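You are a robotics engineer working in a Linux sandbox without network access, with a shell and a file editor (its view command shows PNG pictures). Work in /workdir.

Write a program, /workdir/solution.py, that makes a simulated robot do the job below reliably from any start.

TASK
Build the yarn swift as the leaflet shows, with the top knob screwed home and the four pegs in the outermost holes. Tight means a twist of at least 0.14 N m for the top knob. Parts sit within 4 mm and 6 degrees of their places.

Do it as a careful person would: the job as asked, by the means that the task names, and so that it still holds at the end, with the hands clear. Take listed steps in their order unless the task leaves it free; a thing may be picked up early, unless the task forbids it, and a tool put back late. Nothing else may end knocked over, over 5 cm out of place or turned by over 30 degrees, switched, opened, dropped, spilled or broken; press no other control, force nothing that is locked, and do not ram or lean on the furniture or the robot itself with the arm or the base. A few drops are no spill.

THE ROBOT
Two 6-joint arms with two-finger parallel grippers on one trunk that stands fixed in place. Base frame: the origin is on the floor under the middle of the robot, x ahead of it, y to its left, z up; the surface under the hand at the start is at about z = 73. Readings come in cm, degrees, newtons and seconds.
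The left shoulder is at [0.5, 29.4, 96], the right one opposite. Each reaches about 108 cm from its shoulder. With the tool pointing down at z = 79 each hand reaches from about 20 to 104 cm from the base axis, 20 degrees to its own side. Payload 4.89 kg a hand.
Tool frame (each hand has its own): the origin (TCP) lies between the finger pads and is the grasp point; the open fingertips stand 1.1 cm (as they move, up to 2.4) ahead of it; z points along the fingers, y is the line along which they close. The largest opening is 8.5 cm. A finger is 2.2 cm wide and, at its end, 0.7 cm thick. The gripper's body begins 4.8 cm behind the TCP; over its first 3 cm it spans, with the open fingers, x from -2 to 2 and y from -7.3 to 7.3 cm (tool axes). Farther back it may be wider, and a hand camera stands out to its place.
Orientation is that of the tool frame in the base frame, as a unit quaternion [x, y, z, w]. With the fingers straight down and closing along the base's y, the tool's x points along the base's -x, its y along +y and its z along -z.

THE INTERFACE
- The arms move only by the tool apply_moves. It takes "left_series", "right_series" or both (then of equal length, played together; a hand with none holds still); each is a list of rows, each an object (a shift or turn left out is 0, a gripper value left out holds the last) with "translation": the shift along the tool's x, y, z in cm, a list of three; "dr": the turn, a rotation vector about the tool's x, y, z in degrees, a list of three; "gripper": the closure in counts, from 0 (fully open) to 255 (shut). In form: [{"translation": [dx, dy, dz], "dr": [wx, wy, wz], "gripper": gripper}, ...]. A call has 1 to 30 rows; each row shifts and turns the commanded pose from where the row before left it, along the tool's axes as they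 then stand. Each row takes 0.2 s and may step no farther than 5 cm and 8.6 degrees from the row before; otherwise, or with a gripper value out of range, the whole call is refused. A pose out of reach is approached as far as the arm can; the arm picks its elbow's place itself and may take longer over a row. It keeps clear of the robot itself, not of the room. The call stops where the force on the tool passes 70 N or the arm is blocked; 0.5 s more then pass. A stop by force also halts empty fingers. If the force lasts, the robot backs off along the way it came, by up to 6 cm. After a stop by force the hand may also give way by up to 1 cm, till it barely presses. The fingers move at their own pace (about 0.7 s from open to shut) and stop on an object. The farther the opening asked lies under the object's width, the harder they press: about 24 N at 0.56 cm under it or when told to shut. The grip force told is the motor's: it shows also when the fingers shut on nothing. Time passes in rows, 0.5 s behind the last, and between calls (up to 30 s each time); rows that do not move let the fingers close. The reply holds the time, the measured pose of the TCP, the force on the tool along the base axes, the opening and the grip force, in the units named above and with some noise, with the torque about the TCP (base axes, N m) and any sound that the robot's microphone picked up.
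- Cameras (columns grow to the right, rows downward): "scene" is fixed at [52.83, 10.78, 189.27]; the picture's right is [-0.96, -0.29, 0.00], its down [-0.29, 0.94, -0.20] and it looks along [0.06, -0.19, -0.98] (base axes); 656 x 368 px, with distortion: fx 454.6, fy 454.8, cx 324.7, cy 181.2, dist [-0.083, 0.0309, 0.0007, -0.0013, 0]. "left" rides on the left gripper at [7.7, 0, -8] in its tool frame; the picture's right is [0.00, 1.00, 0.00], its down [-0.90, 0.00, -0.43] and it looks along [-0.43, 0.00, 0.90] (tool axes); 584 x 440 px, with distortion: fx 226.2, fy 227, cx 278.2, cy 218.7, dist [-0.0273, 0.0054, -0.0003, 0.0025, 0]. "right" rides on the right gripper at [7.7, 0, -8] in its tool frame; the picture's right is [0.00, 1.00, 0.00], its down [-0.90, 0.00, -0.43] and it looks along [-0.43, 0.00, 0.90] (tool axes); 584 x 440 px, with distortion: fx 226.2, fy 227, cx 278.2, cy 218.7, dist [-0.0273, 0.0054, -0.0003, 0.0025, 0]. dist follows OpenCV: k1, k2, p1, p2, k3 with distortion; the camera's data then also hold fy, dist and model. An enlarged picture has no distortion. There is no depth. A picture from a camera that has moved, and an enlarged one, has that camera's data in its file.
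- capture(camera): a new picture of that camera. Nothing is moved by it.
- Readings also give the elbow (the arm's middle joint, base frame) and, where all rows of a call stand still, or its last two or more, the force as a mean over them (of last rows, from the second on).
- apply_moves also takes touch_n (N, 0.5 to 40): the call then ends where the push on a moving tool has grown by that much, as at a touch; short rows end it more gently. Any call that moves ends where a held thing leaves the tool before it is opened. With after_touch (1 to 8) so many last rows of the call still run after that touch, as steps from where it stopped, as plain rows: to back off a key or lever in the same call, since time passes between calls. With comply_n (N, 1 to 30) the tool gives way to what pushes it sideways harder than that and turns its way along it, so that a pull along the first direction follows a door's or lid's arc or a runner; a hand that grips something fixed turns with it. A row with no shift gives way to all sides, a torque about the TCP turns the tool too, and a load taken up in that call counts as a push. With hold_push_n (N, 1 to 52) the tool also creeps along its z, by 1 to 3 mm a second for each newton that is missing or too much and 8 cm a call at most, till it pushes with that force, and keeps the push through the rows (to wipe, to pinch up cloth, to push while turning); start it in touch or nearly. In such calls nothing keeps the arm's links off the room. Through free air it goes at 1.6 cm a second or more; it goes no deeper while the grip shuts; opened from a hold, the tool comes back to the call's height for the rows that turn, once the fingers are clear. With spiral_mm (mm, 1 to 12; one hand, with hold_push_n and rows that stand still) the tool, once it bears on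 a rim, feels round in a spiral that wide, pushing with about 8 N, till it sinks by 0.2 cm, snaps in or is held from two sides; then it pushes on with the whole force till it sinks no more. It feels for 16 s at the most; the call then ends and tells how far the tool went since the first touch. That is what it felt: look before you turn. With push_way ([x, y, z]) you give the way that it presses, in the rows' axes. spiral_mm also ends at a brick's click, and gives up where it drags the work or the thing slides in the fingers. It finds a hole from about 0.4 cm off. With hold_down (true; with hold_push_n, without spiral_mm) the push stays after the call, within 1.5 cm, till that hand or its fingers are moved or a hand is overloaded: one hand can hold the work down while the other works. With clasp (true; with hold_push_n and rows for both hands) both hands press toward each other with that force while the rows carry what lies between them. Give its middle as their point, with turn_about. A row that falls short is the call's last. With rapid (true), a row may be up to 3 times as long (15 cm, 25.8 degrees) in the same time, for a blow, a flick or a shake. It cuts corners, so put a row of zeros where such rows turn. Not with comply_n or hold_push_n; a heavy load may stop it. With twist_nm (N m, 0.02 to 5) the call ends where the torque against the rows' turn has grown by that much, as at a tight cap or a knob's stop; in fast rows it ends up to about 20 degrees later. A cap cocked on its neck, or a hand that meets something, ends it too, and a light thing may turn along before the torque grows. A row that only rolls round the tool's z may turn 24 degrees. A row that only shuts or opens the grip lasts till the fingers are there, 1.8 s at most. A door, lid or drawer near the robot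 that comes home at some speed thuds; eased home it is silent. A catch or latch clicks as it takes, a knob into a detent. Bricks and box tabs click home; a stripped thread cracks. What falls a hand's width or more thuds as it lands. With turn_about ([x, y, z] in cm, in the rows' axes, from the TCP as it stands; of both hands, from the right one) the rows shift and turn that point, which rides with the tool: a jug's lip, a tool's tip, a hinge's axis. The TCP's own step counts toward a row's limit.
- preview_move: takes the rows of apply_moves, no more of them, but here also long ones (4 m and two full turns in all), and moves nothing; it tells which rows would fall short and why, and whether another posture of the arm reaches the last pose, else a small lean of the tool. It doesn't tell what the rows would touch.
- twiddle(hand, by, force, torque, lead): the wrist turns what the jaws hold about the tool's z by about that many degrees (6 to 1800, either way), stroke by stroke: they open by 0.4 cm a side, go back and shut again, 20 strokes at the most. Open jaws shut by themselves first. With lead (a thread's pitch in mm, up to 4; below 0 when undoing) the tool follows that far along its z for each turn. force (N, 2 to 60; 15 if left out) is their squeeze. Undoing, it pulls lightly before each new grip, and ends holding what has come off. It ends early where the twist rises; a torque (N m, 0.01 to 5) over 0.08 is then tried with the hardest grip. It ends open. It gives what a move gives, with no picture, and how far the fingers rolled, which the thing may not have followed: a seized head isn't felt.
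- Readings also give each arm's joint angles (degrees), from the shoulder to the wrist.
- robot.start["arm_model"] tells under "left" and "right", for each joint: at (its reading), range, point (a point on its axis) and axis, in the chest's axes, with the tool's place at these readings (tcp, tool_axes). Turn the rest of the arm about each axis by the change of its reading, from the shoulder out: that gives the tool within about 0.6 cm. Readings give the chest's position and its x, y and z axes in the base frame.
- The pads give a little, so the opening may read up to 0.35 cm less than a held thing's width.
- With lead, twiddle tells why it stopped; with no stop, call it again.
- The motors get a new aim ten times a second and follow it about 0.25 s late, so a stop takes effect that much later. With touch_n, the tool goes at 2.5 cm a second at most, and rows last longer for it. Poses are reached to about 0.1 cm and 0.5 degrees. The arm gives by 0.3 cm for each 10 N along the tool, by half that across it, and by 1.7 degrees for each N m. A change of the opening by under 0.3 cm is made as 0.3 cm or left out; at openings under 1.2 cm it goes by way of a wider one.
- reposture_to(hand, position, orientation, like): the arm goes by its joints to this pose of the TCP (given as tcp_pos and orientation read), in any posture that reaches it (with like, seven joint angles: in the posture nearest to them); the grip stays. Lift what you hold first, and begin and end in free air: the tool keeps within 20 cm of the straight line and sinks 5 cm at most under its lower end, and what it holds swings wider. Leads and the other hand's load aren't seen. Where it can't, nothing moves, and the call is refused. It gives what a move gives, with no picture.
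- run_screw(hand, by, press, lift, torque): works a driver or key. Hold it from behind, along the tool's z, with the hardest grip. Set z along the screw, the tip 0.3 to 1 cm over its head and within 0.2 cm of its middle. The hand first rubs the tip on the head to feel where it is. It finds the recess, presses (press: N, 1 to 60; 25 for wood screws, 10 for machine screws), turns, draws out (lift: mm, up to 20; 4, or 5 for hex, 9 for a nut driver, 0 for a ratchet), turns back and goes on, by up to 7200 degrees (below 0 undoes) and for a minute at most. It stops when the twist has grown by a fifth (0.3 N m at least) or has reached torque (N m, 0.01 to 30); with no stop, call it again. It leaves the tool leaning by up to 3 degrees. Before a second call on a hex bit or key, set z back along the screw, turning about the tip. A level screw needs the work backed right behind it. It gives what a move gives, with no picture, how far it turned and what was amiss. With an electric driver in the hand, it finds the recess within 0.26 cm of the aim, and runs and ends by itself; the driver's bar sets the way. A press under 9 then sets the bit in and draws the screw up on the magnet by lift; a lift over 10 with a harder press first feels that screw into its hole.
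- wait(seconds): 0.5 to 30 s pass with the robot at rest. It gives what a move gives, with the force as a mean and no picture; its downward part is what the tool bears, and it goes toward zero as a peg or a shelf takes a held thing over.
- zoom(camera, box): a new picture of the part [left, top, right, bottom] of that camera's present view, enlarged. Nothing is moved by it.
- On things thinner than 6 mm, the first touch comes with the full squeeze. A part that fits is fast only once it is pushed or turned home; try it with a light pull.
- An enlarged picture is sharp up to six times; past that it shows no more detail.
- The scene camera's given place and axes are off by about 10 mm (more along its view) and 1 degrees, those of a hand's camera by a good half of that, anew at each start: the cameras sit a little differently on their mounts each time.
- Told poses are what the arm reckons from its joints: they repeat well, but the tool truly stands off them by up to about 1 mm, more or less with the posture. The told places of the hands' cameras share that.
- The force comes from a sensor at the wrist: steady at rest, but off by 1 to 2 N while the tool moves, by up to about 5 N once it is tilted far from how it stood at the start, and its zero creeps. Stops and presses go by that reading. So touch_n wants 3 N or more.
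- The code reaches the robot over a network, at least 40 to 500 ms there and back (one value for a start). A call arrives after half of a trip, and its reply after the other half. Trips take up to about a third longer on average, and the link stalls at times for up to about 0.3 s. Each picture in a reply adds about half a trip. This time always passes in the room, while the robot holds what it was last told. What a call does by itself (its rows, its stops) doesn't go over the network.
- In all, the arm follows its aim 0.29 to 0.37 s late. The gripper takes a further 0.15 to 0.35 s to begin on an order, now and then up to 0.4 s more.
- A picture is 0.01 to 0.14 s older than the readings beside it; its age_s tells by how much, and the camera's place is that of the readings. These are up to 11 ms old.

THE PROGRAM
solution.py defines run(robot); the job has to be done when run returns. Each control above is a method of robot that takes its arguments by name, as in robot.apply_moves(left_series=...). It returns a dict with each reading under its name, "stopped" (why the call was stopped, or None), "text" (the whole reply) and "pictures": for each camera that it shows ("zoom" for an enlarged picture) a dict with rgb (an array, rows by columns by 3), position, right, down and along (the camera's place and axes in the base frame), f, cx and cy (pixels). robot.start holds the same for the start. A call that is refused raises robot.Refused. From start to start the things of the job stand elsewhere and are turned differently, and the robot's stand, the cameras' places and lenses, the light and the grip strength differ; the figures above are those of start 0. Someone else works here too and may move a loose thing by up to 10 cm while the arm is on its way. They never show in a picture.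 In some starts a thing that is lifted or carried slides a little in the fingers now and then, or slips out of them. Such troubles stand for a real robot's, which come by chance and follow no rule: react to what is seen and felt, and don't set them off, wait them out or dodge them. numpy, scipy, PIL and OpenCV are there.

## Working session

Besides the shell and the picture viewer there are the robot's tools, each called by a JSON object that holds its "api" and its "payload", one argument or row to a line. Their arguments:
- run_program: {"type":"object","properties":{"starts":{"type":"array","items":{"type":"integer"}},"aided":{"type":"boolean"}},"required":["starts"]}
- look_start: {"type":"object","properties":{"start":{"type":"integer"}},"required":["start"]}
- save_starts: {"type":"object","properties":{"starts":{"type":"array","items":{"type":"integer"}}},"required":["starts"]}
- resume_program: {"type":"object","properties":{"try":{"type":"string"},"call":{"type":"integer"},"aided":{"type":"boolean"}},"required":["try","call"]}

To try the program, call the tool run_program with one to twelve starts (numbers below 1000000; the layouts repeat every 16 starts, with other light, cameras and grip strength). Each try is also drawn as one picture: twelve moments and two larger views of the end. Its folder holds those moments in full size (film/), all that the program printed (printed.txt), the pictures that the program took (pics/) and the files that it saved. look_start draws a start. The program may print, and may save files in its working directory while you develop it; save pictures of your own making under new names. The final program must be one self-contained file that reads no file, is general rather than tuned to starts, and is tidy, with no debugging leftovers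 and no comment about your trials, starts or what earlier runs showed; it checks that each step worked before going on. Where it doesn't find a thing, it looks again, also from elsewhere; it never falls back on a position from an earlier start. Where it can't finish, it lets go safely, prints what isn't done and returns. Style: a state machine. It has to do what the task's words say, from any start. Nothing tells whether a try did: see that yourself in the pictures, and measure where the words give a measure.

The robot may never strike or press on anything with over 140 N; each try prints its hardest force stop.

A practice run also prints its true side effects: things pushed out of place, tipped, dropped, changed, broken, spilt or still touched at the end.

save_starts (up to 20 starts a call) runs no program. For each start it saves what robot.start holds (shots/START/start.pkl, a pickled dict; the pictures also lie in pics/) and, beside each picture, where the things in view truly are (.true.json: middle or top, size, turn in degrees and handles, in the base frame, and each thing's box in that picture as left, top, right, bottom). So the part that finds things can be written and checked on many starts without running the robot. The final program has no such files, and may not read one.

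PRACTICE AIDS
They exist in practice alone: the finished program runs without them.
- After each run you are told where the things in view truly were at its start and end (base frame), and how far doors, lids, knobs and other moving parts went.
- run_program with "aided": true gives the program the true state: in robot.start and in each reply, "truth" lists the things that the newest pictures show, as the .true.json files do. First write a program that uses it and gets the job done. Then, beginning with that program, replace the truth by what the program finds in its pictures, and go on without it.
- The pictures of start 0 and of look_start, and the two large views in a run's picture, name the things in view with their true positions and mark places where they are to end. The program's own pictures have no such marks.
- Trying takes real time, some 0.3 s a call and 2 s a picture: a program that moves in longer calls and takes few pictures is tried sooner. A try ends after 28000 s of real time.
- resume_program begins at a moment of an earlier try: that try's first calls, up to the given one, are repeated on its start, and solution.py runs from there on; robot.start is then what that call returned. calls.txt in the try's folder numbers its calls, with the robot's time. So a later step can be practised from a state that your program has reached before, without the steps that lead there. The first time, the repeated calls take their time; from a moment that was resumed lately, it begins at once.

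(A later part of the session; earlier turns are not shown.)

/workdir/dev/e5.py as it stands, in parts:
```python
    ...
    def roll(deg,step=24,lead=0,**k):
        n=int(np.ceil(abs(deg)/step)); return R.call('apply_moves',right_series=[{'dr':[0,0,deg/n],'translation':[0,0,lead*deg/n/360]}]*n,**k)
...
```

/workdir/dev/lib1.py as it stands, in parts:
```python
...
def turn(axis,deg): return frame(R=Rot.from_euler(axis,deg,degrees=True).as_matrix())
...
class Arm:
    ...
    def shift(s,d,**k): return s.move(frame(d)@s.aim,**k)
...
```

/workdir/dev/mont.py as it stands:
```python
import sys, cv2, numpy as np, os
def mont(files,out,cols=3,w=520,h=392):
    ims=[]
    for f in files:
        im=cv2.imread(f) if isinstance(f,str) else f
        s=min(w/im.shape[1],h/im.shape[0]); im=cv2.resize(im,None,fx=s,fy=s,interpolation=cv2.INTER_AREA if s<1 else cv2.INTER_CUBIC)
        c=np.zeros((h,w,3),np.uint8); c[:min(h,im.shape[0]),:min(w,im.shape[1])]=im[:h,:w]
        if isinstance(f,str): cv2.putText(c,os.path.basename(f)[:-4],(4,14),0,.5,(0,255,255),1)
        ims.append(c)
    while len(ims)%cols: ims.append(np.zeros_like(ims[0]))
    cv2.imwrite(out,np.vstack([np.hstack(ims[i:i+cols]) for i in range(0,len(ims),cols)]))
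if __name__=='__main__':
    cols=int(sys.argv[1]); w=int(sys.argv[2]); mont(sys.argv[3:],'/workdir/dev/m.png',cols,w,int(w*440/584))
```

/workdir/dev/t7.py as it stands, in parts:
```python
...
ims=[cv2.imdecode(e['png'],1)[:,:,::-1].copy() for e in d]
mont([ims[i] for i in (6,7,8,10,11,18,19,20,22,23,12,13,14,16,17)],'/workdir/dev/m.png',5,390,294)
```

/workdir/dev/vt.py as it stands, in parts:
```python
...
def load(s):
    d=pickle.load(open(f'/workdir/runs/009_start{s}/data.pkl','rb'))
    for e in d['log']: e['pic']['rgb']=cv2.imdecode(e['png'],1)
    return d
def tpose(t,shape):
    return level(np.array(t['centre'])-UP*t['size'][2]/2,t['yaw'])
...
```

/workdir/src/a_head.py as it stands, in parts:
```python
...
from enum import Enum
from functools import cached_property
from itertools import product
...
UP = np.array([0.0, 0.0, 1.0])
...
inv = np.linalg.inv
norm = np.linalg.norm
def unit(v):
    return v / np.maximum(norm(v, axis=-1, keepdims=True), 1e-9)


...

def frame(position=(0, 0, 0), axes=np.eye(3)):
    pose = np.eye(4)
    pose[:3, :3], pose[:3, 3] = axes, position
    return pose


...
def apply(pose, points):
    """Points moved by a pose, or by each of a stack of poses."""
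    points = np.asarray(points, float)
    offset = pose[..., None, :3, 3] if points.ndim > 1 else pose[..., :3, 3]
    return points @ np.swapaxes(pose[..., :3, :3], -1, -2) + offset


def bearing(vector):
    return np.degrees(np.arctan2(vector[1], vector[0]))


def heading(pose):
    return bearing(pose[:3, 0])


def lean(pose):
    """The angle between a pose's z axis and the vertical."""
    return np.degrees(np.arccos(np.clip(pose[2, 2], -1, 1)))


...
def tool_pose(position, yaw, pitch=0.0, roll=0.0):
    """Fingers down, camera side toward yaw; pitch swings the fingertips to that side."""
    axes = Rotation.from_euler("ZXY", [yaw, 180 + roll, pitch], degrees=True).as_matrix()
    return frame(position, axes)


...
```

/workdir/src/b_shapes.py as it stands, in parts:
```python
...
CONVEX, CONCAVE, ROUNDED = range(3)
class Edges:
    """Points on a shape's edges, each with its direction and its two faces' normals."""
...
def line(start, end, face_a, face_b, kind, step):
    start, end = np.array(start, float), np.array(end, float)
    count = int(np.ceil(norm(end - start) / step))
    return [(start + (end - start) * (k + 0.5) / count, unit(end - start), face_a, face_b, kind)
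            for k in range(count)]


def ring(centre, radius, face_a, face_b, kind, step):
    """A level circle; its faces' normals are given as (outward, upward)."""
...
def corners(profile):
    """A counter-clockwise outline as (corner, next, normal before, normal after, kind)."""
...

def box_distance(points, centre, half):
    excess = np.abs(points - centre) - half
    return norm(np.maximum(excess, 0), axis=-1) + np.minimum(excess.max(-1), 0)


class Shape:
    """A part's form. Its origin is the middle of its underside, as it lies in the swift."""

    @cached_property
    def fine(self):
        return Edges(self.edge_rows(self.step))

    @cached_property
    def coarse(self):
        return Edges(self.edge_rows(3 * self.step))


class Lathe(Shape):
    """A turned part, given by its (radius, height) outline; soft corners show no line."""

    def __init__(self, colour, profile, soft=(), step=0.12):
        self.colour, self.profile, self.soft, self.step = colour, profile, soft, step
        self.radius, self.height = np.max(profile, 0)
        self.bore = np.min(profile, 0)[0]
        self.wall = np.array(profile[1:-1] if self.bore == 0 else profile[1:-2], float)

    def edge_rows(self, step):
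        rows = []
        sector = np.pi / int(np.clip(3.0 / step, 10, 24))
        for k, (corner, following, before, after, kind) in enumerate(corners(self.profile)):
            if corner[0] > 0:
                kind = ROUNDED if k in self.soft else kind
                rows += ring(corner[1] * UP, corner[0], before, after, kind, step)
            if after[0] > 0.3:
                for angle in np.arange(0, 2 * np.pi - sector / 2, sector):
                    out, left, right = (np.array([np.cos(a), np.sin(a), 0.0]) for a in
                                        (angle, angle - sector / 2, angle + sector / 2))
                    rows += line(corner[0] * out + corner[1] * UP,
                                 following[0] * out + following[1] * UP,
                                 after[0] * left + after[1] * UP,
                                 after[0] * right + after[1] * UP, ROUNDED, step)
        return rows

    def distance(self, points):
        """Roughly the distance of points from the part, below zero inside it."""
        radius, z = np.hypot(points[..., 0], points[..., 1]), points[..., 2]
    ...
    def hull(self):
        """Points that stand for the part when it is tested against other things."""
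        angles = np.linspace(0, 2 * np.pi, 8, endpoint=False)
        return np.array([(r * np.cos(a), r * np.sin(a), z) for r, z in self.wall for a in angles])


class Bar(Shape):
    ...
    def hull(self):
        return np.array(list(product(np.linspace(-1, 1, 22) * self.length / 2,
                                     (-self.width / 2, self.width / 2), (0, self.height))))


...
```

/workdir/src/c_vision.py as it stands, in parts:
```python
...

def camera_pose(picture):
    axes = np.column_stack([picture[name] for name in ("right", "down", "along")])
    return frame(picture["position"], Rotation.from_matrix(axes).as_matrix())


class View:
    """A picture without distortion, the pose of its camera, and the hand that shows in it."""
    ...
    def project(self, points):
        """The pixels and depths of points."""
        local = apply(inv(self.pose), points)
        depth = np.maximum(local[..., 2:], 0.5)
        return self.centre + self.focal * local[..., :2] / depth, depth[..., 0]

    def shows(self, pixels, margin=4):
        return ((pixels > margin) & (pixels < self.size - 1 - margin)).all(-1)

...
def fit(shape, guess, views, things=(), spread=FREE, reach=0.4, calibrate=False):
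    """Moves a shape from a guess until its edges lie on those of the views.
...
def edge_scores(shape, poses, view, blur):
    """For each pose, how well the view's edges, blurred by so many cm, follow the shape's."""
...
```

{"api": "resume_program", "payload": {
  "try": "010_start0",
  "call": 274,
  "aided": true
}}

```text
start 0: the program ran to its end; ended at 547 s after 47 calls; force stops 4, the hardest at 89 N; side effects: swift peg2 on the floor; picture: runs/011_start0/film.png
truly, at the start (base frame, cm): swift foot middle [74.1, -0.8, 76.8], turned -100.0 degrees; cross foot middle [45.8, -23.4, 74.9], turned -43.0 degrees; spacer middle [43.7, -30.2, 74.9], turned 37.0 degrees; brass washer middle [40.7, -25.9, 74.9], turned -133.0 degrees; swift arm middle [94.2, 11.3, 75.5], turned -48.0 degrees; swift arm middle [99.2, 15.7, 75.5], turned -48.0 degrees; yarn peg middle [29.3, -22.8, 79.7], turned -133.0 degrees; yarn peg middle [33.7, -26.9, 79.7], turned -133.0 degrees; yarn peg middle [38.1, -31.0, 79.7], turned -133.0 degrees; yarn peg middle [42.5, -35.1, 79.7], turned -133.0 degrees; top knob middle [51.2, -40.5, 75.2], turned 48.0 degrees; parts board middle [41.8, -27.6, 74.3], turned -133.0 degrees
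truly, at the end (base frame, cm): swift foot middle [74.4, -0.5, 76.8], turned -113.0 degrees; cross foot middle [74.4, -0.5, 74.1], turned -23.0 degrees; swift arm middle [74.4, -0.5, 78.7], turned -69.0 degrees; swift arm middle [74.5, -0.5, 78.7], turned -159.0 degrees; yarn peg middle [56.5, -7.5, 83.8], turned -44.0 degrees; yarn peg middle [59.3, 37.7, 0.9], turned 5.0 degrees; yarn peg middle [90.5, -14.4, 73.9], turned 153.0 degrees; top knob middle [74.4, -0.5, 81.1], turned 78.0 degrees; parts board middle [96.7, 13.5, 73.8], turned -138.0 degrees; parts board middle [42.2, -26.9, 74.3], turned -131.0 degrees; leaflet middle [84.2, -35.9, 86.3], turned -139.0 degrees
0.1])] []
      [('oot', [74.3, -0.5, 76.8], 0), ('arm', [74.3, -0.5, 78.7], 0), ('arm', [74.3, -0.5, 78.7], 180), ('peg', [92.6, 6.8, 84.7], 1)]
3 None [(92.79, [-0.2, 0.9, 2.9]), (92.96, [0.3, 0.2, 4.0])] []
      [('oot', [74.3, -0.5, 76.8], 0), ('arm', [74.3, -0.5, 78.7], 0), ('arm', [74.3, -0.5, 78.7], 180), ('peg', [92.6, 6.7, 84.6], 1)]
4 None [(92.59, [0.3, 1.1, 4.2]), (92.79, [0.5, 0.1, 5.3])] []
      [('oot', [74.3, -0.5, 76.8], 0), ('arm', [74.3, -0.5, 78.7], 0), ('arm', [74.3, -0.5, 78.7], 180), ('peg', [92.6, 6.7, 84.4], 2)]
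5 None [(92.39, [0.1, 0.7, 4.1]), (92.52, [0.6, 0.0, 5.7])] []
      [('oot', [74.3, -0.5, 76.8], 0), ('arm', [74.3, -0.5, 78.7], 1), ('arm', [74.3, -0.5, 78.7], 179), ('peg', [92.6, 6.6, 84.2], 2)]
6 None [(92.23, [0.7, 0.9, 5.8]), (92.39, [0.4, 0.0, 7.0])] []
      [('oot', [74.3, -0.5, 76.8], 0), ('arm', [74.3, -0.5, 78.7], 1), ('arm', [74.3, -0.5, 78.7], 179), ('peg', [92.6, 6.6, 84.0], 2)]
7 None [(92.19, [0.0, 1.0, 7.7]), (92.3, [-0.4, 0.0, 10.1])] []
      [('oot', [74.3, -0.5, 76.8], 0), ('arm', [74.3, -0.5, 78.7], 1), ('arm', [74.3, -0.5, 78.7], 179), ('peg', [92.6, 6.6, 84.0], 2)]
8 None [(92.19, [-0.1, 0.9, 11.6]), (92.25, [-1.8, -0.6, 14.9])] []
      [('oot', [74.3, -0.5, 76.8], 0), ('arm', [74.3, -0.5, 78.7], 1), ('arm', [74.3, -0.5, 78.7], 179), ('peg', [92.6, 6.6, 84.0], 2)]
9 None [(92.21, [-0.4, 1.0, 14.9]), (92.17, [-1.2, -0.3, 18.4])] []
      [('oot', [74.3, -0.5, 76.8], 0), ('arm', [74.3, -0.5, 78.7], 1), ('arm', [74.4, -0.5, 78.7], 179), ('peg', [92.6, 6.6, 84.0], 2)]
10 None [(92.17, [-1.0, 0.4, 18.3]), (92.12, [-3.0, -1.2, 23.5])] []
      [('oot', [74.3, -0.5, 76.8], 0), ('arm', [74.4, -0.5, 78.7], 1), ('arm', [74.4, -0.5, 78.6], 179), ('peg', [92.6, 6.6, 84.0], 2)]
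11 None [(92.07, [-0.9, 0.8, 21.0]), (92.05, [-3.6, -1.6, 25.9])] []
      [('oot', [74.4, -0.5, 76.8], 0), ('arm', [74.4, -0.5, 78.7], 0), ('arm', [74.4, -0.5, 78.6], 179), ('peg', [92.6, 6.6, 83.9], 2)]
12 None [(92.04, [-0.8, 0.2, 24.1]), (91.97, [-4.0, -2.1, 29.7])] []
      [('oot', [74.4, -0.5, 76.8], 0), ('arm', [74.4, -0.5, 78.7], 0), ('arm', [74.4, -0.5, 78.6], 179), ('peg', [92.6, 6.6, 83.9], 2)]
13 None [(92.0, [-1.2, 0.2, 27.4]), (91.9, [-7.4, -3.1, 34.0])] []
      [('oot', [74.4, -0.5, 76.8], 0), ('arm', [74.4, -0.5, 78.7], 0), ('arm', [74.5, -0.5, 78.6], 179), ('peg', [92.7, 6.6, 83.9], 2)]
[('oot', [74.4, -0.5, 76.8], 0), ('arm', [74.4, -0.5, 78.7], 0), ('arm', [74.5, -0.5, 78.7], 180), ('peg', [56.5, -7.5, 83.8], 3)]
```

{"api": "save_starts", "payload": {
  "starts": [16,17,18,19,20,21,22,23,24,25,26,27,28,29,30,31,35,51,45,61]
}}

```text
shots/16: start.pkl, pics/000_scene.true.json, pics/000_right.true.json, pics/000_left.true.json
shots/17: start.pkl, pics/000_scene.true.json, pics/000_right.true.json, pics/000_left.true.json
shots/18: start.pkl, pics/000_scene.true.json, pics/000_right.true.json, pics/000_left.true.json
shots/19: start.pkl, pics/000_scene.true.json, pics/000_right.true.json, pics/000_left.true.json
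shots/20: start.pkl, pics/000_scene.true.json, pics/000_right.true.json, pics/000_left.true.json
shots/21: start.pkl, pics/000_scene.true.json, pics/000_right.true.json, pics/000_left.true.json
shots/22: start.pkl, pics/000_scene.true.json, pics/000_right.true.json, pics/000_left.true.json
shots/23: start.pkl, pics/000_scene.true.json, pics/000_right.true.json, pics/000_left.true.json
shots/24: start.pkl, pics/000_scene.true.json, pics/000_right.true.json, pics/000_left.true.json
shots/25: start.pkl, pics/000_scene.true.json, pics/000_right.true.json, pics/000_left.true.json
shots/26: start.pkl, pics/000_scene.true.json, pics/000_right.true.json, pics/000_left.true.json
shots/27: start.pkl, pics/000_scene.true.json, pics/000_right.true.json, pics/000_left.true.json
shots/28: start.pkl, pics/000_scene.true.json, pics/000_right.true.json, pics/000_left.true.json
shots/29: start.pkl, pics/000_scene.true.json, pics/000_right.true.json, pics/000_left.true.json
shots/30: start.pkl, pics/000_scene.true.json, pics/000_right.true.json, pics/000_left.true.json
shots/31: start.pkl, pics/000_scene.true.json, pics/000_right.true.json, pics/000_left.true.json
shots/35: start.pkl, pics/000_scene.true.json, pics/000_right.true.json, pics/000_left.true.json
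shots/51: start.pkl, pics/000_scene.true.json, pics/000_right.true.json, pics/000_left.true.json
shots/45: start.pkl, pics/000_scene.true.json, pics/000_right.true.json, pics/000_left.true.json
shots/61: start.pkl, pics/000_scene.true.json, pics/000_right.true.json, pics/000_left.true.json
```

```bash
cd /workdir && python3 - <<'E'
import re
s=open('src/b_shapes.py').read()
i=s.index('class Shape:')
head=s[:i]
new='''class Shape:
    """A thing's form. A part's origin is the middle of its underside, as it lies in the swift.

    distance(points) is roughly the distance from it, below zero inside it, and
    hull holds points on it that stand for it when it is tested against others.
    """

    @cached_property
    def fine(self):
        return Edges(self.edge_rows(self.step))

    @cached_property
    def coarse(self):
        return Edges(self.edge_rows(3 * self.step))

    @cached_property
    def extent(self):
        return norm(self.hull, axis=1).max()


class Lathe(Shape):
    """A turned part, given by its (radius, height) outline; soft corners show no line."""

    def __init__(self, colour, profile, soft=(), step=0.12):
        self.colour, self.profile, self.soft, self.step = colour, profile, soft, step
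        self.radius, self.height = np.max(profile, 0)
        self.width = 2 * self.radius
        self.wall = np.array(profile[1:-1] if profile[0][0] == 0 else profile[1:-2], float)
        self.hull = self.rings(np.union1d(self.wall[:, 1], np.arange(0, self.height)), 1.0, 8)
        self.probes = self.rings(self.height * np.array([0.3, 0.6, 0.9]), 0.6, 3)

    def rings(self, heights, share, count):
        radii = share * np.interp(heights, self.wall[:, 1], self.wall[:, 0])
        return np.array([(r * np.cos(a), r * np.sin(a), z) for r, z in zip(radii, heights)
                         for a in np.linspace(0, 2 * np.pi, count, endpoint=False)])

    def edge_rows(self, step):
        rows = []
        sector = np.pi / int(np.clip(3.0 / step, 10, 24))
        for k, (corner, following, before, after, kind) in enumerate(corners(self.profile)):
            if corner[0] > 0:
                kind = ROUNDED if k in self.soft else kind
                rows += ring(corner[1] * UP, corner[0], before, after, kind, step)
            if after[0] > 0.3:
                for angle in np.arange(0, 2 * np.pi - sector / 2, sector):
                    out, left, right = (np.array([np.cos(a), np.sin(a), 0.0]) for a in
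                                        (angle, angle - sector / 2, angle + sector / 2))
                    rows += line(corner[0] * out + corner[1] * UP,
                                 following[0] * out + following[1] * UP,
                                 after[0] * left + after[1] * UP,
                                 after[0] * right + after[1] * UP, ROUNDED, step)
        return rows

    def distance(self, points):
        radius, z = np.hypot(points[..., 0], points[..., 1]), points[..., 2]
        outside = radius - np.interp(z, self.wall[:, 1], self.wall[:, 0])
        return np.maximum(outside, np.abs(z - self.height / 2) - self.height / 2)


class Bar(Shape):
    """A bar along x with holes and a lap notch in its top (notch = 1) or underside (-1)."""

    colour, step = "red", 0.3

    def __init__(self, size, notch, holes=(), post=None):
        self.notch, self.holes, self.post = notch, holes, post
        self.length, self.width, self.height = size
        self.radius = self.length / 2
        self.hull = lattice(np.linspace(-self.radius, self.radius, int(self.length / 1.5)),
                            (-self.width / 2, self.width / 2), (0, self.height))
        if post:
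            self.hull = np.vstack([self.hull, post.hull[::4]])
        self.probes = lattice(np.linspace(-0.85, 0.85, 12) * self.radius, [0], [self.height / 2])

    def edge_rows(self, step):
        end, side, top = self.radius, self.width / 2, self.height
        wall = [(side + NOTCH_PLAY + NOTCH_BEVEL, top), (side + NOTCH_PLAY, top - NOTCH_BEVEL),
                (side + NOTCH_PLAY, top / 2)]
        outline = [(-end, 0), (end, 0), (end, top), *wall, *[(-x, z) for x, z in wall[::-1]],
                   (-end, top)]
        if self.notch < 0:
            outline = [(x, top - z) for x, z in outline[::-1]]
        rows = []
        for (x, z), (x2, z2), before, after, kind in corners(outline):
            before, after = (np.array([n[0], 0, n[1]]) for n in (before, after))
            rows += line((x, -side, z), (x, side, z), before, after, kind, step * 0.6)
            for y in (-side, side):
                rows += line((x, y, z), (x2, y, z2), after, np.array([0, y / side, 0]), CONVEX, step)
        for x, radius in self.holes:
            upper = top / 2 if x == 0 and self.notch > 0 else top
            lower = top / 2 if x == 0 and self.notch < 0 else 0
            rows += ring(np.array([x, 0, upper]), radius, (0, 1), (0, 1), CONVEX, step / 3)
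            rows += ring(np.array([x, 0, lower]), radius, (0, -1), (0, -1), CONVEX, step / 3)
        return rows + (self.post.edge_rows(step / 2) if self.post else [])

    def distance(self, points):
        half = np.array([self.length, self.width, self.height]) / 2
        notch = box_distance(points, (1 + self.notch) * half * UP,
                             (half[1] + NOTCH_BEVEL, 2 * half[1], half[2]))
        distance = np.maximum(box_distance(points, half * UP, half), -notch)
        return np.minimum(distance, self.post.distance(points)) if self.post else distance


class Boxes(Shape):
    """Boxes, each (x from, x to, y from, y to, z from, z to), and their mirror images in y."""

    def __init__(self, boxes, spacing=2.5):
        spans = np.array(boxes, float).reshape(-1, 3, 2)
        self.centres, self.halves = spans.mean(2), np.ptp(spans, axis=2) / 2
        points = np.vstack([lattice(*[np.linspace(low, high, int((high - low) / spacing) + 2)
                                      for low, high in box]) for box in spans])
        self.hull = np.unique(np.vstack([points, points * [1, -1, 1]]), axis=0)

    def distance(self, points):
        folded = points.copy()
        folded[..., 1] = np.abs(folded[..., 1])
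        return np.min([box_distance(folded, *box) for box in zip(self.centres, self.halves)], 0)


class Leaflet(Shape):
    """A sheet that leans back toward y on its stand; the origin is the middle of its lower edge."""

    colour, step, radius, height, run, depth = "paper", 0.8, 21.0, 26.5, 13.5, 19.5

    def __init__(self):
        self.rise = np.array([0, self.run, self.height])
        self.face = unit(np.array([0, -self.height, self.run]))
        self.hull = self.sheet(np.linspace(-1, 1, 22), np.linspace(0, 1, 12))
        self.probes = self.sheet((-0.95, -0.5, 0, 0.5, 0.95), (0.04, 0.35, 0.65))

    def sheet(self, across, up):
        return np.array([(x * self.radius, 0, 0) + t * self.rise for x, t in product(across, up)])

    def edge_rows(self, step):
        outline = self.sheet((-1, 1), (0, 1))[[0, 1, 3, 2]]
        return [row for start, end in zip(outline, np.roll(outline, 1, 0))
                for row in line(start, end, self.face, self.face, CONVEX, step)]

    def distance(self, points):
        half = np.array([self.radius, self.depth / 2, self.height / 2])
        return np.maximum(box_distance(points, half * [0, 1, 1], half), points @ self.face)


NOTCH_PLAY, NOTCH_BEVEL = 0.04, 0.155
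AXLE_TOP, PEG_CIRCLE, TENON = 7.6, 19.5, 1.5
AXLE = Lathe("steel", [(0, 1.1), (0.4, 1.1), (0.4, 6.6), (0.3, 6.7), (0.3, 7.5), (0.22, AXLE_TOP),
                       (0, AXLE_TOP)], soft=(1, 3, 4))
ARM_HOLES = [(0, 0.45)] + [(s * x, 0.54) for s in (-1, 1) for x in (12.5, 16.0, PEG_CIRCLE)]
FOOT = Bar((25, 4, 2.2), notch=1, post=AXLE)
CROSS = Bar((25, 4, 2.2), notch=-1, holes=[(0, 0.45)])
LOWER_ARM = Bar((42, 3, 1.8), notch=1, holes=ARM_HOLES)
UPPER_ARM = Bar((42, 3, 1.8), notch=-1, holes=ARM_HOLES)
SPACER = Lathe("pale", [(0.45, 0), (1.7, 0), (1.7, 2.2), (0.57, 2.2), (0.45, 2.1)])
WASHER = Lathe("brass", [(0.43, 0), (1.57, 0), (1.57, 0.4), (0.55, 0.4), (0.43, 0.3)])
KNOB = Lathe("pale", [(0, 0), (1.5, 0), (1.5, 1.0), (1.8, 1.4), (1.8, 2.4), (1.3, 2.9), (0, 2.9)])
PEG = Lathe("pale", [(0, 0), (0.5, 0), (0.5, TENON), (0.75, TENON + 0.01), (0.75, 9.8), (1.0, 10.33),
                     (1.0, 10.9), (0.6, 11.5), (0, 11.5)], soft=(4, 5, 6), step=0.16)
COLLAR = Lathe("pale", [(0, 0), (1.3, 0), (1.3, 1.6), (0, 1.6)])
LEAFLET = Leaflet()
WALL = Boxes([(0, 40, 0, 300, -100, 200)], spacing=1000)


def fingertip(opening):
    """How far the fingertips stand ahead of the TCP."""
    return np.sqrt(5.7 ** 2 - (opening / 2 - 0.5) ** 2) - 3.27


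@lru_cache
def gripper(opening):
    """The fingers, and the rest of the gripper with its camera, in the tool's frame."""
    side, tip = opening / 2, fingertip(opening)
    fingers = Boxes([(-1.1, 1.1, side, side + 0.7, tip - 3.75, tip),
                     (-0.75, 0.75, side, side + 1.3, tip - 3.75, tip - 0.6)], spacing=1.2)
    body = Boxes([(-1.6, 1.6, side + 0.1, side + 3.2, tip - 5.6, tip - 3.75),
                  (-1.9, 1.9, side, max(side + 3.2, 6.7), -9.5, tip - 5.6),
                  (-1.9, 1.9, 0, 4, -10, -4.8), (-3.8, 3.8, 0, 3.8, -20, -10),
                  (-5.9, -3, 0, 2, -12.2, -8.3), (6, 10, 0, 1.6, -12, -8.3)])
    return fingers, body


def separation(shape, poses, things):
    """For each of a shape's poses, its least distance from the things, up to a few cm."""
    least = np.full(len(poses), 6.0)
    for other, pose in things:
        local = inv(pose) @ poses
        near = other.distance(local[:, :3, 3]) < shape.extent + 6
        if near.any():
            least[near] = np.min([least[near], other.distance(apply(local[near], shape.hull)).min(1),
                                  shape.distance(apply(inv(local[near]), other.hull)).min(1)], 0)
    return least


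'''
head=head.replace('''def box_distance(points, centre, half):
    excess = np.abs(points - centre) - half
    return norm(np.maximum(excess, 0), axis=-1) + np.minimum(excess.max(-1), 0)
''','''def box_distance(points, centre, half):
    x, y, z = (np.abs(points[..., k] - centre[k]) - half[k] for k in range(3))
    outside = np.sqrt(np.maximum(x, 0) ** 2 + np.maximum(y, 0) ** 2 + np.maximum(z, 0) ** 2)
    return outside + np.minimum(np.maximum(x, np.maximum(y, z)), 0)
''')
open('src/b_shapes.py','w').write(head+new)
a=open('src/a_head.py').read()
a=a.replace('import cached_property','import cached_property, lru_cache')
a=a.replace('''def frame(position=(0, 0, 0), axes=np.eye(3)):
    pose = np.eye(4)
    pose[:3, :3], pose[:3, 3] = axes, position
    return pose
''','''def lattice(*axes):
    return np.stack(np.meshgrid(*axes, indexing="ij"), -1).reshape(-1, len(axes)).astype(float)


def frame(position=(0, 0, 0), axes=np.eye(3)):
    """A pose, or a stack of poses from a stack of positions or of axes."""
    stack = np.broadcast_shapes(np.shape(position)[:-1], np.shape(axes)[:-2])
    pose = np.tile(np.eye(4), (*stack, 1, 1))
    pose[..., :3, :3], pose[..., :3, 3] = axes, position
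    return pose
''')
a=a.replace('''    return np.degrees(np.arctan2(vector[1], vector[0]))''','''    return np.degrees(np.arctan2(vector[..., 1], vector[..., 0]))''')
a=a.replace("return bearing(pose[:3, 0])","return bearing(pose[..., :3, 0])").replace("np.clip(pose[2, 2], -1, 1)","np.clip(pose[..., 2, 2], -1, 1)")
a=a.replace('''    axes = Rotation.from_euler("ZXY", [yaw, 180 + roll, pitch], degrees=True).as_matrix()
    return frame(position, axes)''','''    angles = np.stack(np.broadcast_arrays(yaw, 180 + roll, pitch), -1)
    return frame(position, Rotation.from_euler("ZXY", angles, degrees=True).as_matrix())''')
open('src/a_head.py','w').write(a)
E
python3 -c "
exec(open('/workdir/dev/vt.py').read())
print([len(s.hull) for s in (FOOT,LOWER_ARM,PEG,KNOB,*gripper(4),LEAFLET,WALL)],[len(s.coarse.point) for s in (FOOT,LOWER_ARM,PEG,KNOB,SPACER,LEAFLET)])"
```

```text
[90, 112, 144, 48, 130, 370, 264, 12] [598, 420, 628, 336, 223, 62]
```

```bash
cd /workdir && cat >> dev/vt.py <<'E'
def start_pics(s):
    d=pickle.load(open(f'/workdir/shots/{s}/start.pkl','rb')); out={}
    for k,p in d['pictures'].items():
        K=np.array([[p['f'],0,p['cx']],[0,p.get('fy',p['f']),p['cy']],[0,0,1]]); K2=K.copy(); K2[1,1]=p['f']
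        q=dict(p); q['rgb']=cv2.undistort(p['rgb'],K,np.array(p['dist']),None,K2); out[k]=q
    return out
LAY=pickle.load(open('/workdir/dev/layouts.pkl','rb'))
E
cat > dev/t8.py <<'E'
exec(open('/workdir/dev/vt.py').read())
ims=[]
for s in list(range(16,32)):
    P=start_pics(s); im=P['scene']['rgb'][:,:,::-1].copy(); cv2.putText(im,str(s),(5,25),0,.9,(0,255,255),2); ims.append(im)
    t=[t for t in json.load(open(f'/workdir/shots/{s}/pics/000_scene.true.json'))['things'] if t['name'] in('swift foot','top knob')]
    print(s,np.round(P['scene']['position']),[(k['centre'],k['yaw']) for k in t],[(k['centre'],k['yaw']) for k in LAY[s%16] if k['name']=='top knob'])
mont(ims,'/workdir/dev/m.png',4,490,275)
E
python3 dev/t8.py
```

```text
16 [ 64.  25. 187.] [([74.1, -0.8, 76.8], -100.0), ([51.2, -40.5, 75.2], 48.0)] [([51.2, -40.5, 75.2], 48.0)]
17 [ 48. -21. 187.] [([73.2, 18.2, 76.8], -14.0), ([85.4, -26.7, 75.2], 46.0)] [([85.4, -26.7, 75.2], 46.0)]
18 [ 49.  43. 185.] [([75.5, 18.3, 76.8], 155.0), ([53.1, -26.2, 74.9], -156.0)] [([53.1, -26.2, 74.9], -156.0)]
19 [ 32.  11. 182.] [([69.7, 14.3, 76.8], -34.0), ([52.1, -18.6, 75.2], 67.0)] [([52.1, -18.6, 75.2], 67.0)]
20 [ 52.  30. 188.] [([61.9, -4.8, 76.8], 47.0), ([50.5, -34.6, 75.2], 170.0)] [([50.5, -34.6, 75.2], 170.0)]
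21 [ 53.  40. 185.] [([67.4, 5.3, 76.8], -68.0), ([49.3, -22.2, 75.2], 166.0)] [([49.3, -22.2, 75.2], 166.0)]
22 [ 35.   9. 184.] [([71.6, 2.5, 76.8], 66.0), ([55.5, -31.8, 74.9], 25.0)] [([55.5, -31.8, 74.9], 25.0)]
23 [ 37.  -2. 186.] [([71.7, -7.1, 76.8], -57.0), ([50.1, -47.8, 75.2], -73.0)] [([50.1, -47.8, 75.2], -73.0)]
24 [ 82.  88. 140.] [([75.3, -1.8, 76.8], -152.0), ([54.9, -41.1, 74.8], 29.0)] [([54.9, -41.1, 74.8], 29.0)]
25 [ 32.  -2. 194.] [([58.9, 5.0, 76.8], 66.0), ([60.5, -27.9, 75.2], 168.0)] [([60.5, -27.9, 75.2], 168.0)]
26 [ 37.   4. 186.] [([58.4, -5.3, 76.8], 92.0), ([43.4, -24.3, 75.2], 143.0)] [([43.4, -24.3, 75.2], 143.0)]
27 [ 28.   1. 184.] [([63.9, -9.7, 76.8], 1.0), ([55.2, -36.5, 75.2], 89.0)] [([55.2, -36.5, 75.2], 89.0)]
28 [ 57.  38. 183.] [([68.4, 6.8, 76.8], 103.0), ([50.8, -20.3, 75.2], -139.0)] [([50.8, -20.3, 75.2], -139.0)]
29 [  8.  16. 185.] [([49.0, 50.9, 76.8], -141.0), ([60.8, -1.3, 74.9], 171.0)] [([60.8, -1.3, 74.9], 171.0)]
30 [ 51.  10. 184.] [([70.5, -1.0, 76.8], -48.0), ([57.7, -24.9, 75.2], -54.0)] [([57.7, -24.9, 75.2], -54.0)]
31 [ 34.  -4. 186.] [([63.3, -7.8, 76.8], 146.0), ([48.1, -36.6, 75.2], 117.0)] [([48.1, -36.6, 75.2], 117.0)]
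```

View /workdir/dev/m.png

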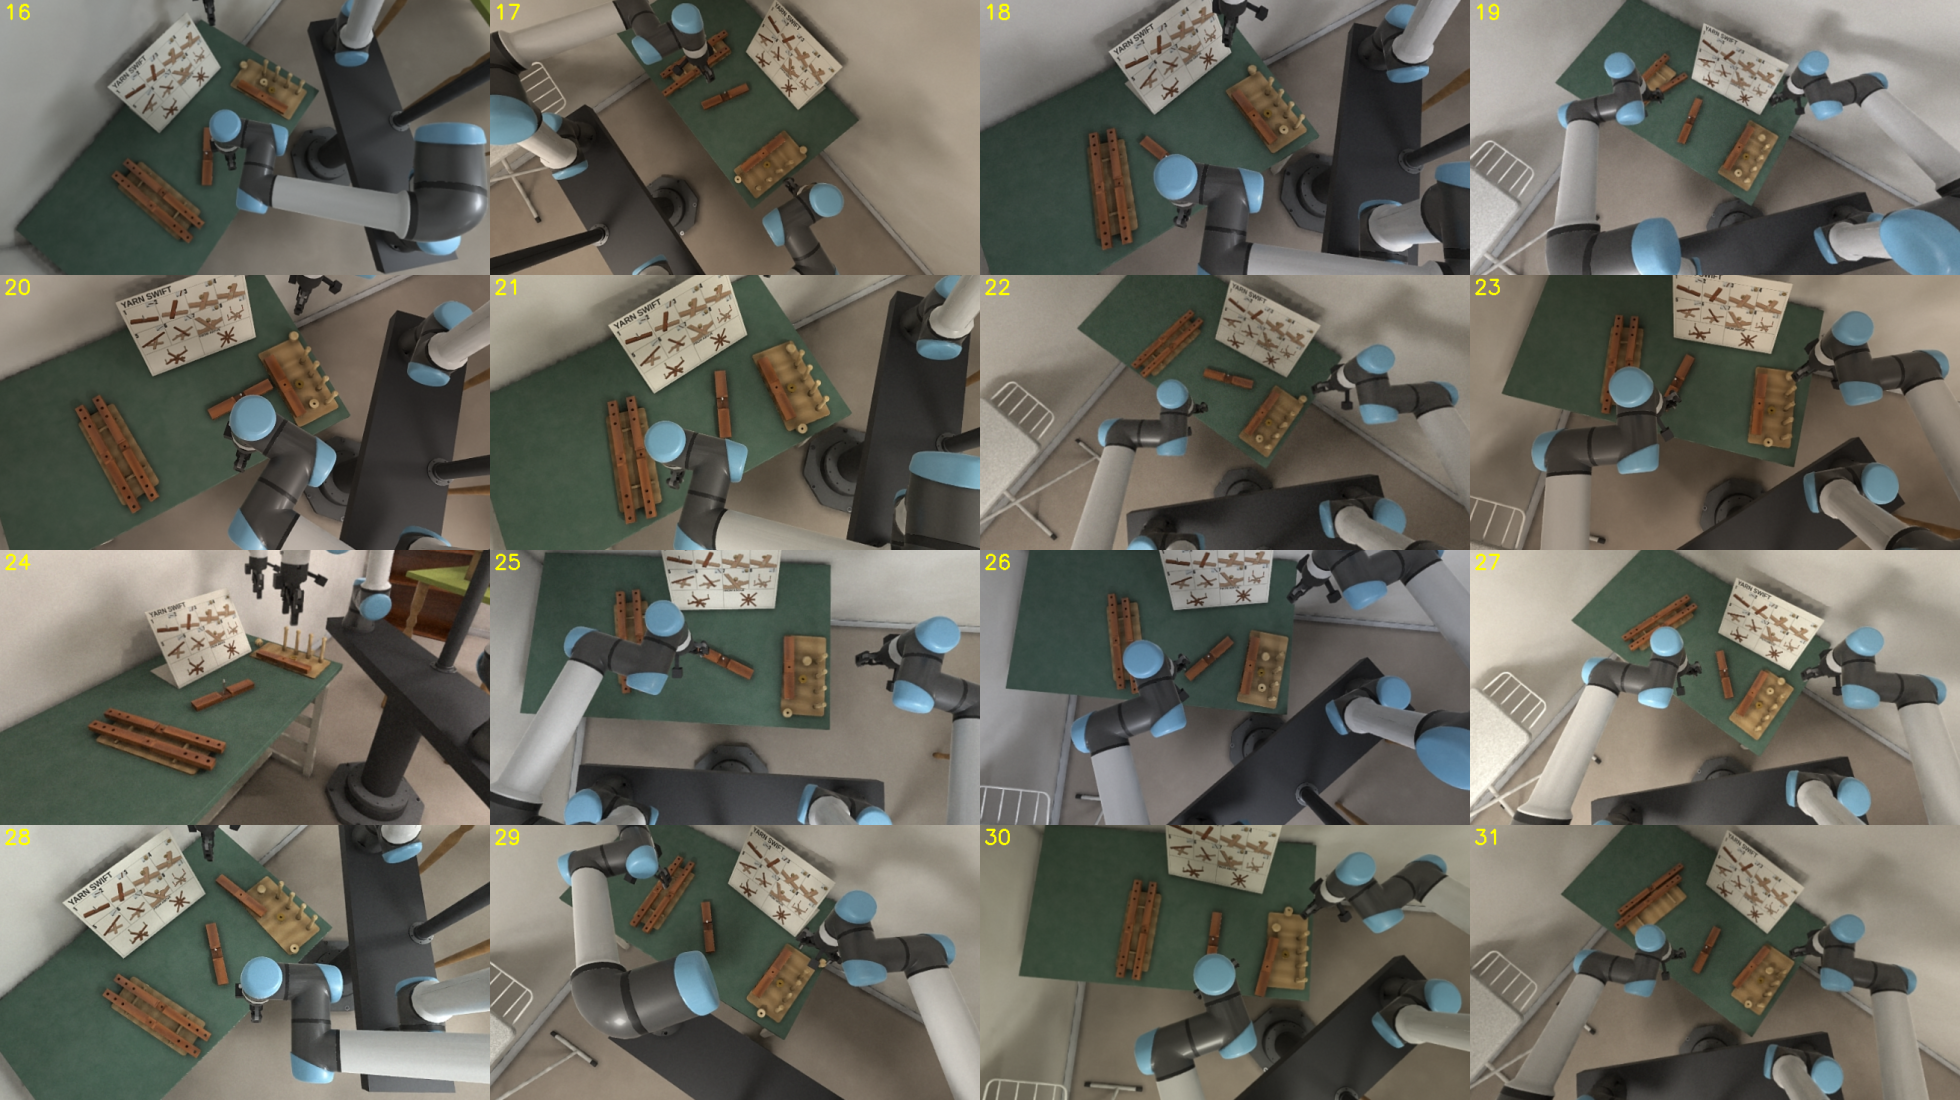

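```bash
cd /workdir && cat > dev/t9.py <<'E'
exec(open('/workdir/dev/vt.py').read())
import os
res={}
for s in sorted(int(x) for x in os.listdir('/workdir/shots')):
    P=start_pics(s); L=LAY[s%16]
    for cam,p in P.items():
        v=View(p); t=v.tones; rg,gb=t[...,0]-t[...,1],t[...,1]-t[...,2]
        cells=lattice(np.arange(15,150),np.arange(-80,130),[73.]); px=v.project(cells)[0]; ok=v.shows(px); px=px[ok].astype(int)
        a,b=rg[px[:,1],px[:,0]],gb[px[:,1],px[:,0]]; g=(a<-.06)&(b>0.02)
        g2=(b-a>np.percentile((b-a)[g],90)-.1)&g
        base=np.array([np.median(a[g2]),np.median(b[g2]),np.median(t[px[:,1],px[:,0],1][g2])])
        res.setdefault('table '+cam[:5],[]).append(base)
        def add(k,pts):
            px=v.project(np.array(pts,float))[0]
            if v.shows(px).all():
                px=px.astype(int); c=np.median(np.c_[rg[px[:,1],px[:,0]],gb[px[:,1],px[:,0]],t[px[:,1],px[:,0],1]],0)
                if k=='paper' or c[0]-base[0]>.2: res.setdefault(k,[]).append(c); res.setdefault(k+' rel',[]).append(c-base)
        for k in L:
            T=tpose(k,0)
            if k['name']=='cross foot' and cam!='scene': add('red',apply(T,[(x,0,2.2) for x in(-9,-6,-3,3,6,9)]))
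            if k['name']=='parts board' and k['size'][2]>2 and cam!='scene': add('board',apply(T,[(x,y,.8) for x in(-1,2) for y in(-9,-6,6,9)]))
            if k['name']=='leaflet' and cam=='scene': add('paper',apply(T,[(x,-8,3) for x in(-18,-15,-2,2,15,18)]))
        if cam=='scene':
            o=(~g)&(t[px[:,1],px[:,0],1]>3.9)&(a<.15)&(b>-.15); res.setdefault('room',[]).append([np.percentile(a[o],10),np.percentile((b-a)[o],90),0]); res.setdefault('room rel',[]).append([np.percentile(a[o],10)-base[0],np.percentile((b-a)[o],90)-(base[1]-base[0]),0])
for k,a in res.items():
    a=np.array(a); print(k.ljust(12),len(a),'r-g',np.percentile(a[:,0],[0,5,50,95,100]),'g-b',np.percentile(a[:,1],[0,5,50,95,100]),'g',np.percentile(a[:,2],[0,50,100]))
E
python3 dev/t9.py 2>&1 | tail -20
```

```text
table scene  36 r-g [-0.33 -0.23 -0.19 -0.14 -0.13] g-b [0.08 0.08 0.16 0.21 0.23] g [4.25 4.43 4.68]
paper        36 r-g [-0.12 -0.02  0.02  0.07  0.08] g-b [0.01 0.02 0.1  0.16 0.21] g [4.52 5.2  5.52]
paper rel    36 r-g [0.14 0.17 0.21 0.22 0.22] g-b [-0.08 -0.08 -0.07 -0.05 -0.01] g [0.15 0.74 0.89]
room         36 r-g [-0.14 -0.04  0.    0.05  0.05] g-b [0.02 0.03 0.08 0.17 0.17] g [0. 0. 0.]
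room rel     36 r-g [0.14 0.15 0.19 0.2  0.2 ] g-b [-0.28 -0.28 -0.27 -0.22 -0.21] g [0. 0. 0.]
table right  36 r-g [-0.28 -0.23 -0.19 -0.13 -0.11] g-b [0.09 0.1  0.15 0.22 0.23] g [4.28 4.51 4.7 ]
red          47 r-g [0.31 0.34 0.42 0.48 0.51] g-b [0.22 0.24 0.34 0.41 0.47] g [4.15 4.44 4.71]
red rel      47 r-g [0.53 0.55 0.59 0.63 0.64] g-b [0.08 0.11 0.19 0.24 0.25] g [-0.23 -0.11  0.14]
board        32 r-g [0.1  0.15 0.21 0.31 0.39] g-b [0.28 0.29 0.35 0.43 0.45] g [4.55 4.75 5.01]
board rel    32 r-g [0.36 0.37 0.38 0.44 0.48] g-b [0.18 0.18 0.19 0.21 0.23] g [0.06 0.21 0.38]
table left   36 r-g [-0.25 -0.23 -0.18 -0.12 -0.09] g-b [0.08 0.09 0.16 0.2  0.24] g [4.26 4.58 4.93]
```

```bash
cd /workdir && python3 - <<'E'
s=open('src/c_vision.py').read()
s=s.replace('''    @cached_property
    def crisp_edges(self):''','''    @cached_property
    def colours(self):
        """A mask for each colour, judged against the table's green to undo the colour cast."""
        hue = -np.diff(self.tones, axis=2)
        table = hue[(hue[..., 1] - hue[..., 0] > 0.22) & (hue[..., 0] < -0.04) & (hue[..., 1] > 0)]
        red, yellow = np.moveaxis(hue - (np.median(table, 0) if len(table) > 2000 else GREEN), 2, 0)
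        return {"green": (red < 0.09) & (np.abs(yellow) < 0.11),
                "red": red > 0.42,
                "pale": (red > 0.2) & (red < 0.52) & (yellow > 0.05),
                "brass": (red > 0.2) & (yellow > 0.33),
                "paper": (red > 0.1) & (red < 0.3) & (yellow < 0.05)}

    def has(self, colour, points, unseen=False):
        """Which points appear in that colour; those outside the picture count as unseen says."""
        pixels = self.project(points)[0]
        column, row = np.moveaxis(np.clip(np.rint(pixels), 0, self.size - 1).astype(int), -1, 0)
        return np.where(self.shows(pixels), self.colours[colour][row, column], unseen)

    @cached_property
    def crisp_edges(self):''')
s=s.replace('''def camera_pose(picture):''','''GREEN = (-0.19, 0.16)


def camera_pose(picture):''')
s=s.rstrip()+'''


# ---------------------------------------------------------------- finding shapes in pictures

def stances(shape, upset):
    """The ways in which a shape may rest on a surface, with its middle over the origin."""
    def around(pose, count, angle=360):
        return turn("z", np.linspace(0, angle, count, endpoint=False)) @ pose

    def tipped(angle, height):
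        return shift(z=height) @ turn("y", angle) @ shift(z=-shape.height / 2)

    if shape is LEAFLET:
        return around(frame(), 90)
    if isinstance(shape, Bar):
        return around(frame(), 60, 180)
    if not upset:
        return frame()[None]
    if shape is PEG:
        return around(tipped(88, 0.85), 60)
    return np.vstack([around(tipped(22, shape.height / 2 + 0.3), 6), around(tipped(180, shape.height / 2), 1),
                      around(tipped(80, shape.radius), 12)])


def likely_poses(shape, views, spots, upset=False, blur=0.25, count=6):
    """The poses over the spots that suit the views' colours and edges best, the best first."""
    def coloured(points, share):
        seen = sum(view.has(shape.colour, points).mean(-1) for view in views)
        return (seen > share) & np.all([view.has(shape.colour, points, True).mean(-1) > share
                                        for view in views], 0)

    ways = stances(shape, upset)
    poses = (frame(spots)[:, None] @ ways).reshape(-1, 4, 4)
    poses = poses[coloured(apply(poses, shape.probes), 0.6)]
    if len(poses) == 0:
        return []
    scores = sum(edge_scores(shape, poses, view, blur) for view in views)
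    middles = apply(poses, shape.height / 2 * UP)
    best = []
    while len(best) < count and scores.max() > 0:
        index = np.argmax(scores)
        best.append(poses[index])
        scores[norm(middles - middles[index], axis=1) < min(shape.radius, 3.0) + 0.5] = 0
    return best


def home_in(shape, guess, views, things=(), reach=0.6):
    """Fits a shape from a rough guess, which may have slid along it if it is long."""
    pose = fit(shape, guess, views, things, reach=reach).pose
    if shape.extent > 5:
        along = UP if shape is PEG else np.array([1.0, 0.0, 0.0])
        poses = pose @ frame(np.outer(np.arange(-6, 6, 0.15), along))
        pose = poses[np.argmax(sum(edge_scores(shape, poses, view, 0.12) for view in views))]
    return fit(shape, pose, views, things, reach=reach / 2)
'''
open('src/c_vision.py','w').write(s)
E
cat > dev/t10.py <<'E'
exec(open('/workdir/dev/vt.py').read())
SH={'cross foot':CROSS,'spacer':SPACER,'top knob':KNOB,'brass washer':WASHER,'yarn peg':PEG}
for s in [int(a) for a in sys.argv[1:]]:
    d=load(s); es=[e for e in d['log'] if e['tag']=='board']
    views=[View(e['pic'],M.get((s,'right'),np.eye(4))) for e in es]
    c=np.array([t for t in LAY[s] if t['name']=='brass washer'][0]['centre'])
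    for name,shape in SH.items():
        t0=time.time(); st=1 if shape is CROSS else .4
        spots=lattice(np.arange(-22,22,st)+c[0],np.arange(-22,22,st)+c[1],(73,73.8,74.6))
        if shape is CROSS: spots=spots[views[0].has('red',spots+UP)]
        out=[]
        for g in likely_poses(shape,views,spots,blur=.5 if shape is CROSS else .25,count={CROSS:1,PEG:6,WASHER:2}.get(shape,4)):
            r=home_in(shape,g,views); m=apply(r.pose,shape.height/2*UP)
            k=min(LAY[s],key=lambda t:norm(m-t['centre'])+10*(t['name']=='parts board')); e=norm(m-k['centre'])
            out.append('%s%.2f'%('*' if k['name']==name and e<.4 else '~' if k['name']==name and e<2 else k['name'].split()[-1][0] if e<6 else '?',r.quality))
        print(s,name.ljust(12),' '.join(out),'%.1fs'%(time.time()-t0))
E
(OMP_NUM_THREADS=1 python3 dev/t10.py 0 1 2 3 4 5 > dev/o_a.txt & OMP_NUM_THREADS=1 python3 dev/t10.py 6 8 12 13 14 15 > dev/o_b.txt; wait); paste dev/o_a.txt dev/o_b.txt | column -t -s$'\t'
```

```text
bash: column: command not found
```

```bash
cd /workdir && cat dev/o_a.txt dev/o_b.txt
```

```text
0 cross foot   *0.57 0.4s
0 spacer       w0.57 ~0.67 k0.41 k0.38 0.5s
0 top knob     w0.40 s0.49 ~0.54 s0.30 0.6s
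0 brass washer ~0.68 ~0.38 0.2s
0 yarn peg     *0.69 *0.69 *0.74 *0.51 *0.70 *0.51 0.6s
1 cross foot   f0.50 0.3s
1 spacer       w0.47 k0.40 s0.32 ?0.28 0.5s
1 top knob     w0.28 k0.33 p0.32 s0.32 0.6s
1 brass washer ~0.46 ~0.42 0.2s
1 yarn peg     ~0.49 p0.42 ~0.44 ~0.47 ~0.42 ~0.42 0.6s
2 cross foot   ~0.50 0.3s
2 spacer       ~0.55 w0.62 k0.37 ?0.38 0.5s
2 top knob     w0.43 s0.46 ~0.37 ?0.35 0.6s
2 brass washer ~0.47 w0.29 0.2s
2 yarn peg     ~0.41 ~0.51 ~0.53 p0.42 ~0.43 ~0.39 0.6s
3 cross foot   *0.60 0.4s
3 spacer       w0.53 ~0.71 k0.49 ?0.32 0.5s
3 top knob     w0.38 s0.33 *0.65 ?0.31 0.6s
3 brass washer ~0.75 w0.21 0.2s
3 yarn peg     *0.74 *0.74 *0.74 *0.74 *0.56 *0.59 0.6s
4 cross foot   *0.65 0.6s
4 spacer       w0.57 ~0.70 k0.43 ?0.35 0.5s
4 top knob     w0.42 s0.41 *0.62 ?0.31 0.6s
4 brass washer ~0.73 0.1s
4 yarn peg     *0.76 *0.76 *0.71 *0.48 *0.74 *0.71 0.6s
5 cross foot   *0.56 0.5s
5 spacer       w0.60 ~0.65 k0.43 ?0.31 0.5s
5 top knob     w0.44 s0.42 ~0.51 ?0.36 0.6s
5 brass washer ~0.72 0.2s
5 yarn peg     *0.71 *0.69 *0.67 *0.68 *0.55 *0.60 0.6s
6 cross foot   *0.57 0.4s
6 spacer       w0.55 *0.68 k0.49 ?0.33 0.6s
6 top knob     w0.40 s0.36 *0.55 ?0.34 0.6s
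6 brass washer *0.73 0.2s
6 yarn peg     *0.72 ~0.72 *0.72 *0.57 ~0.72 *0.70 0.6s
8 cross foot   *0.56 0.3s
8 spacer       w0.50 *0.61 ?0.35 k0.45 0.5s
8 top knob     w0.42 ?0.33 ~0.42 s0.46 0.6s
8 brass washer *0.70 ~0.29 0.2s
8 yarn peg     *0.70 ~0.68 *0.70 *0.67 p0.20 p0.23 0.6s
12 cross foot   ~0.70 0.3s
12 spacer       w0.60 ~0.63 k0.53 k0.37 0.6s
12 top knob     w0.52 ~0.56 s0.41 ?0.28 0.6s
12 brass washer ~0.72 ~0.35 0.2s
12 yarn peg     *0.76 *0.76 *0.71 *0.60 *0.72 *0.64 0.6s
13 cross foot   ~0.37 0.3s
13 spacer       w0.28 s0.42 ?0.15 w0.14 0.5s
13 top knob     w0.32 p0.12 s0.25 w0.16 0.5s
13 brass washer ~0.47 0.1s
13 yarn peg     ~0.54 ~0.54 p0.36 ~0.43 w0.28 ?0.16 0.5s
14 cross foot   *0.72 0.4s
14 spacer       w0.62 k0.58 ~0.54 ?0.35 0.6s
14 top knob     w0.47 *0.65 s0.45 ?0.34 0.7s
14 brass washer ~0.77 0.1s
14 yarn peg     *0.77 *0.62 *0.77 *0.76 *0.74 *0.76 0.6s
15 cross foot   *0.64 0.4s
15 spacer       w0.52 ~0.70 k0.52 ?0.36 0.6s
15 top knob     w0.38 *0.68 s0.39 ?0.37 0.6s
15 brass washer *0.69 ?0.32 0.2s
15 yarn peg     ~0.76 ~0.74 *0.74 *0.66 *0.66 w0.31 0.6s
```

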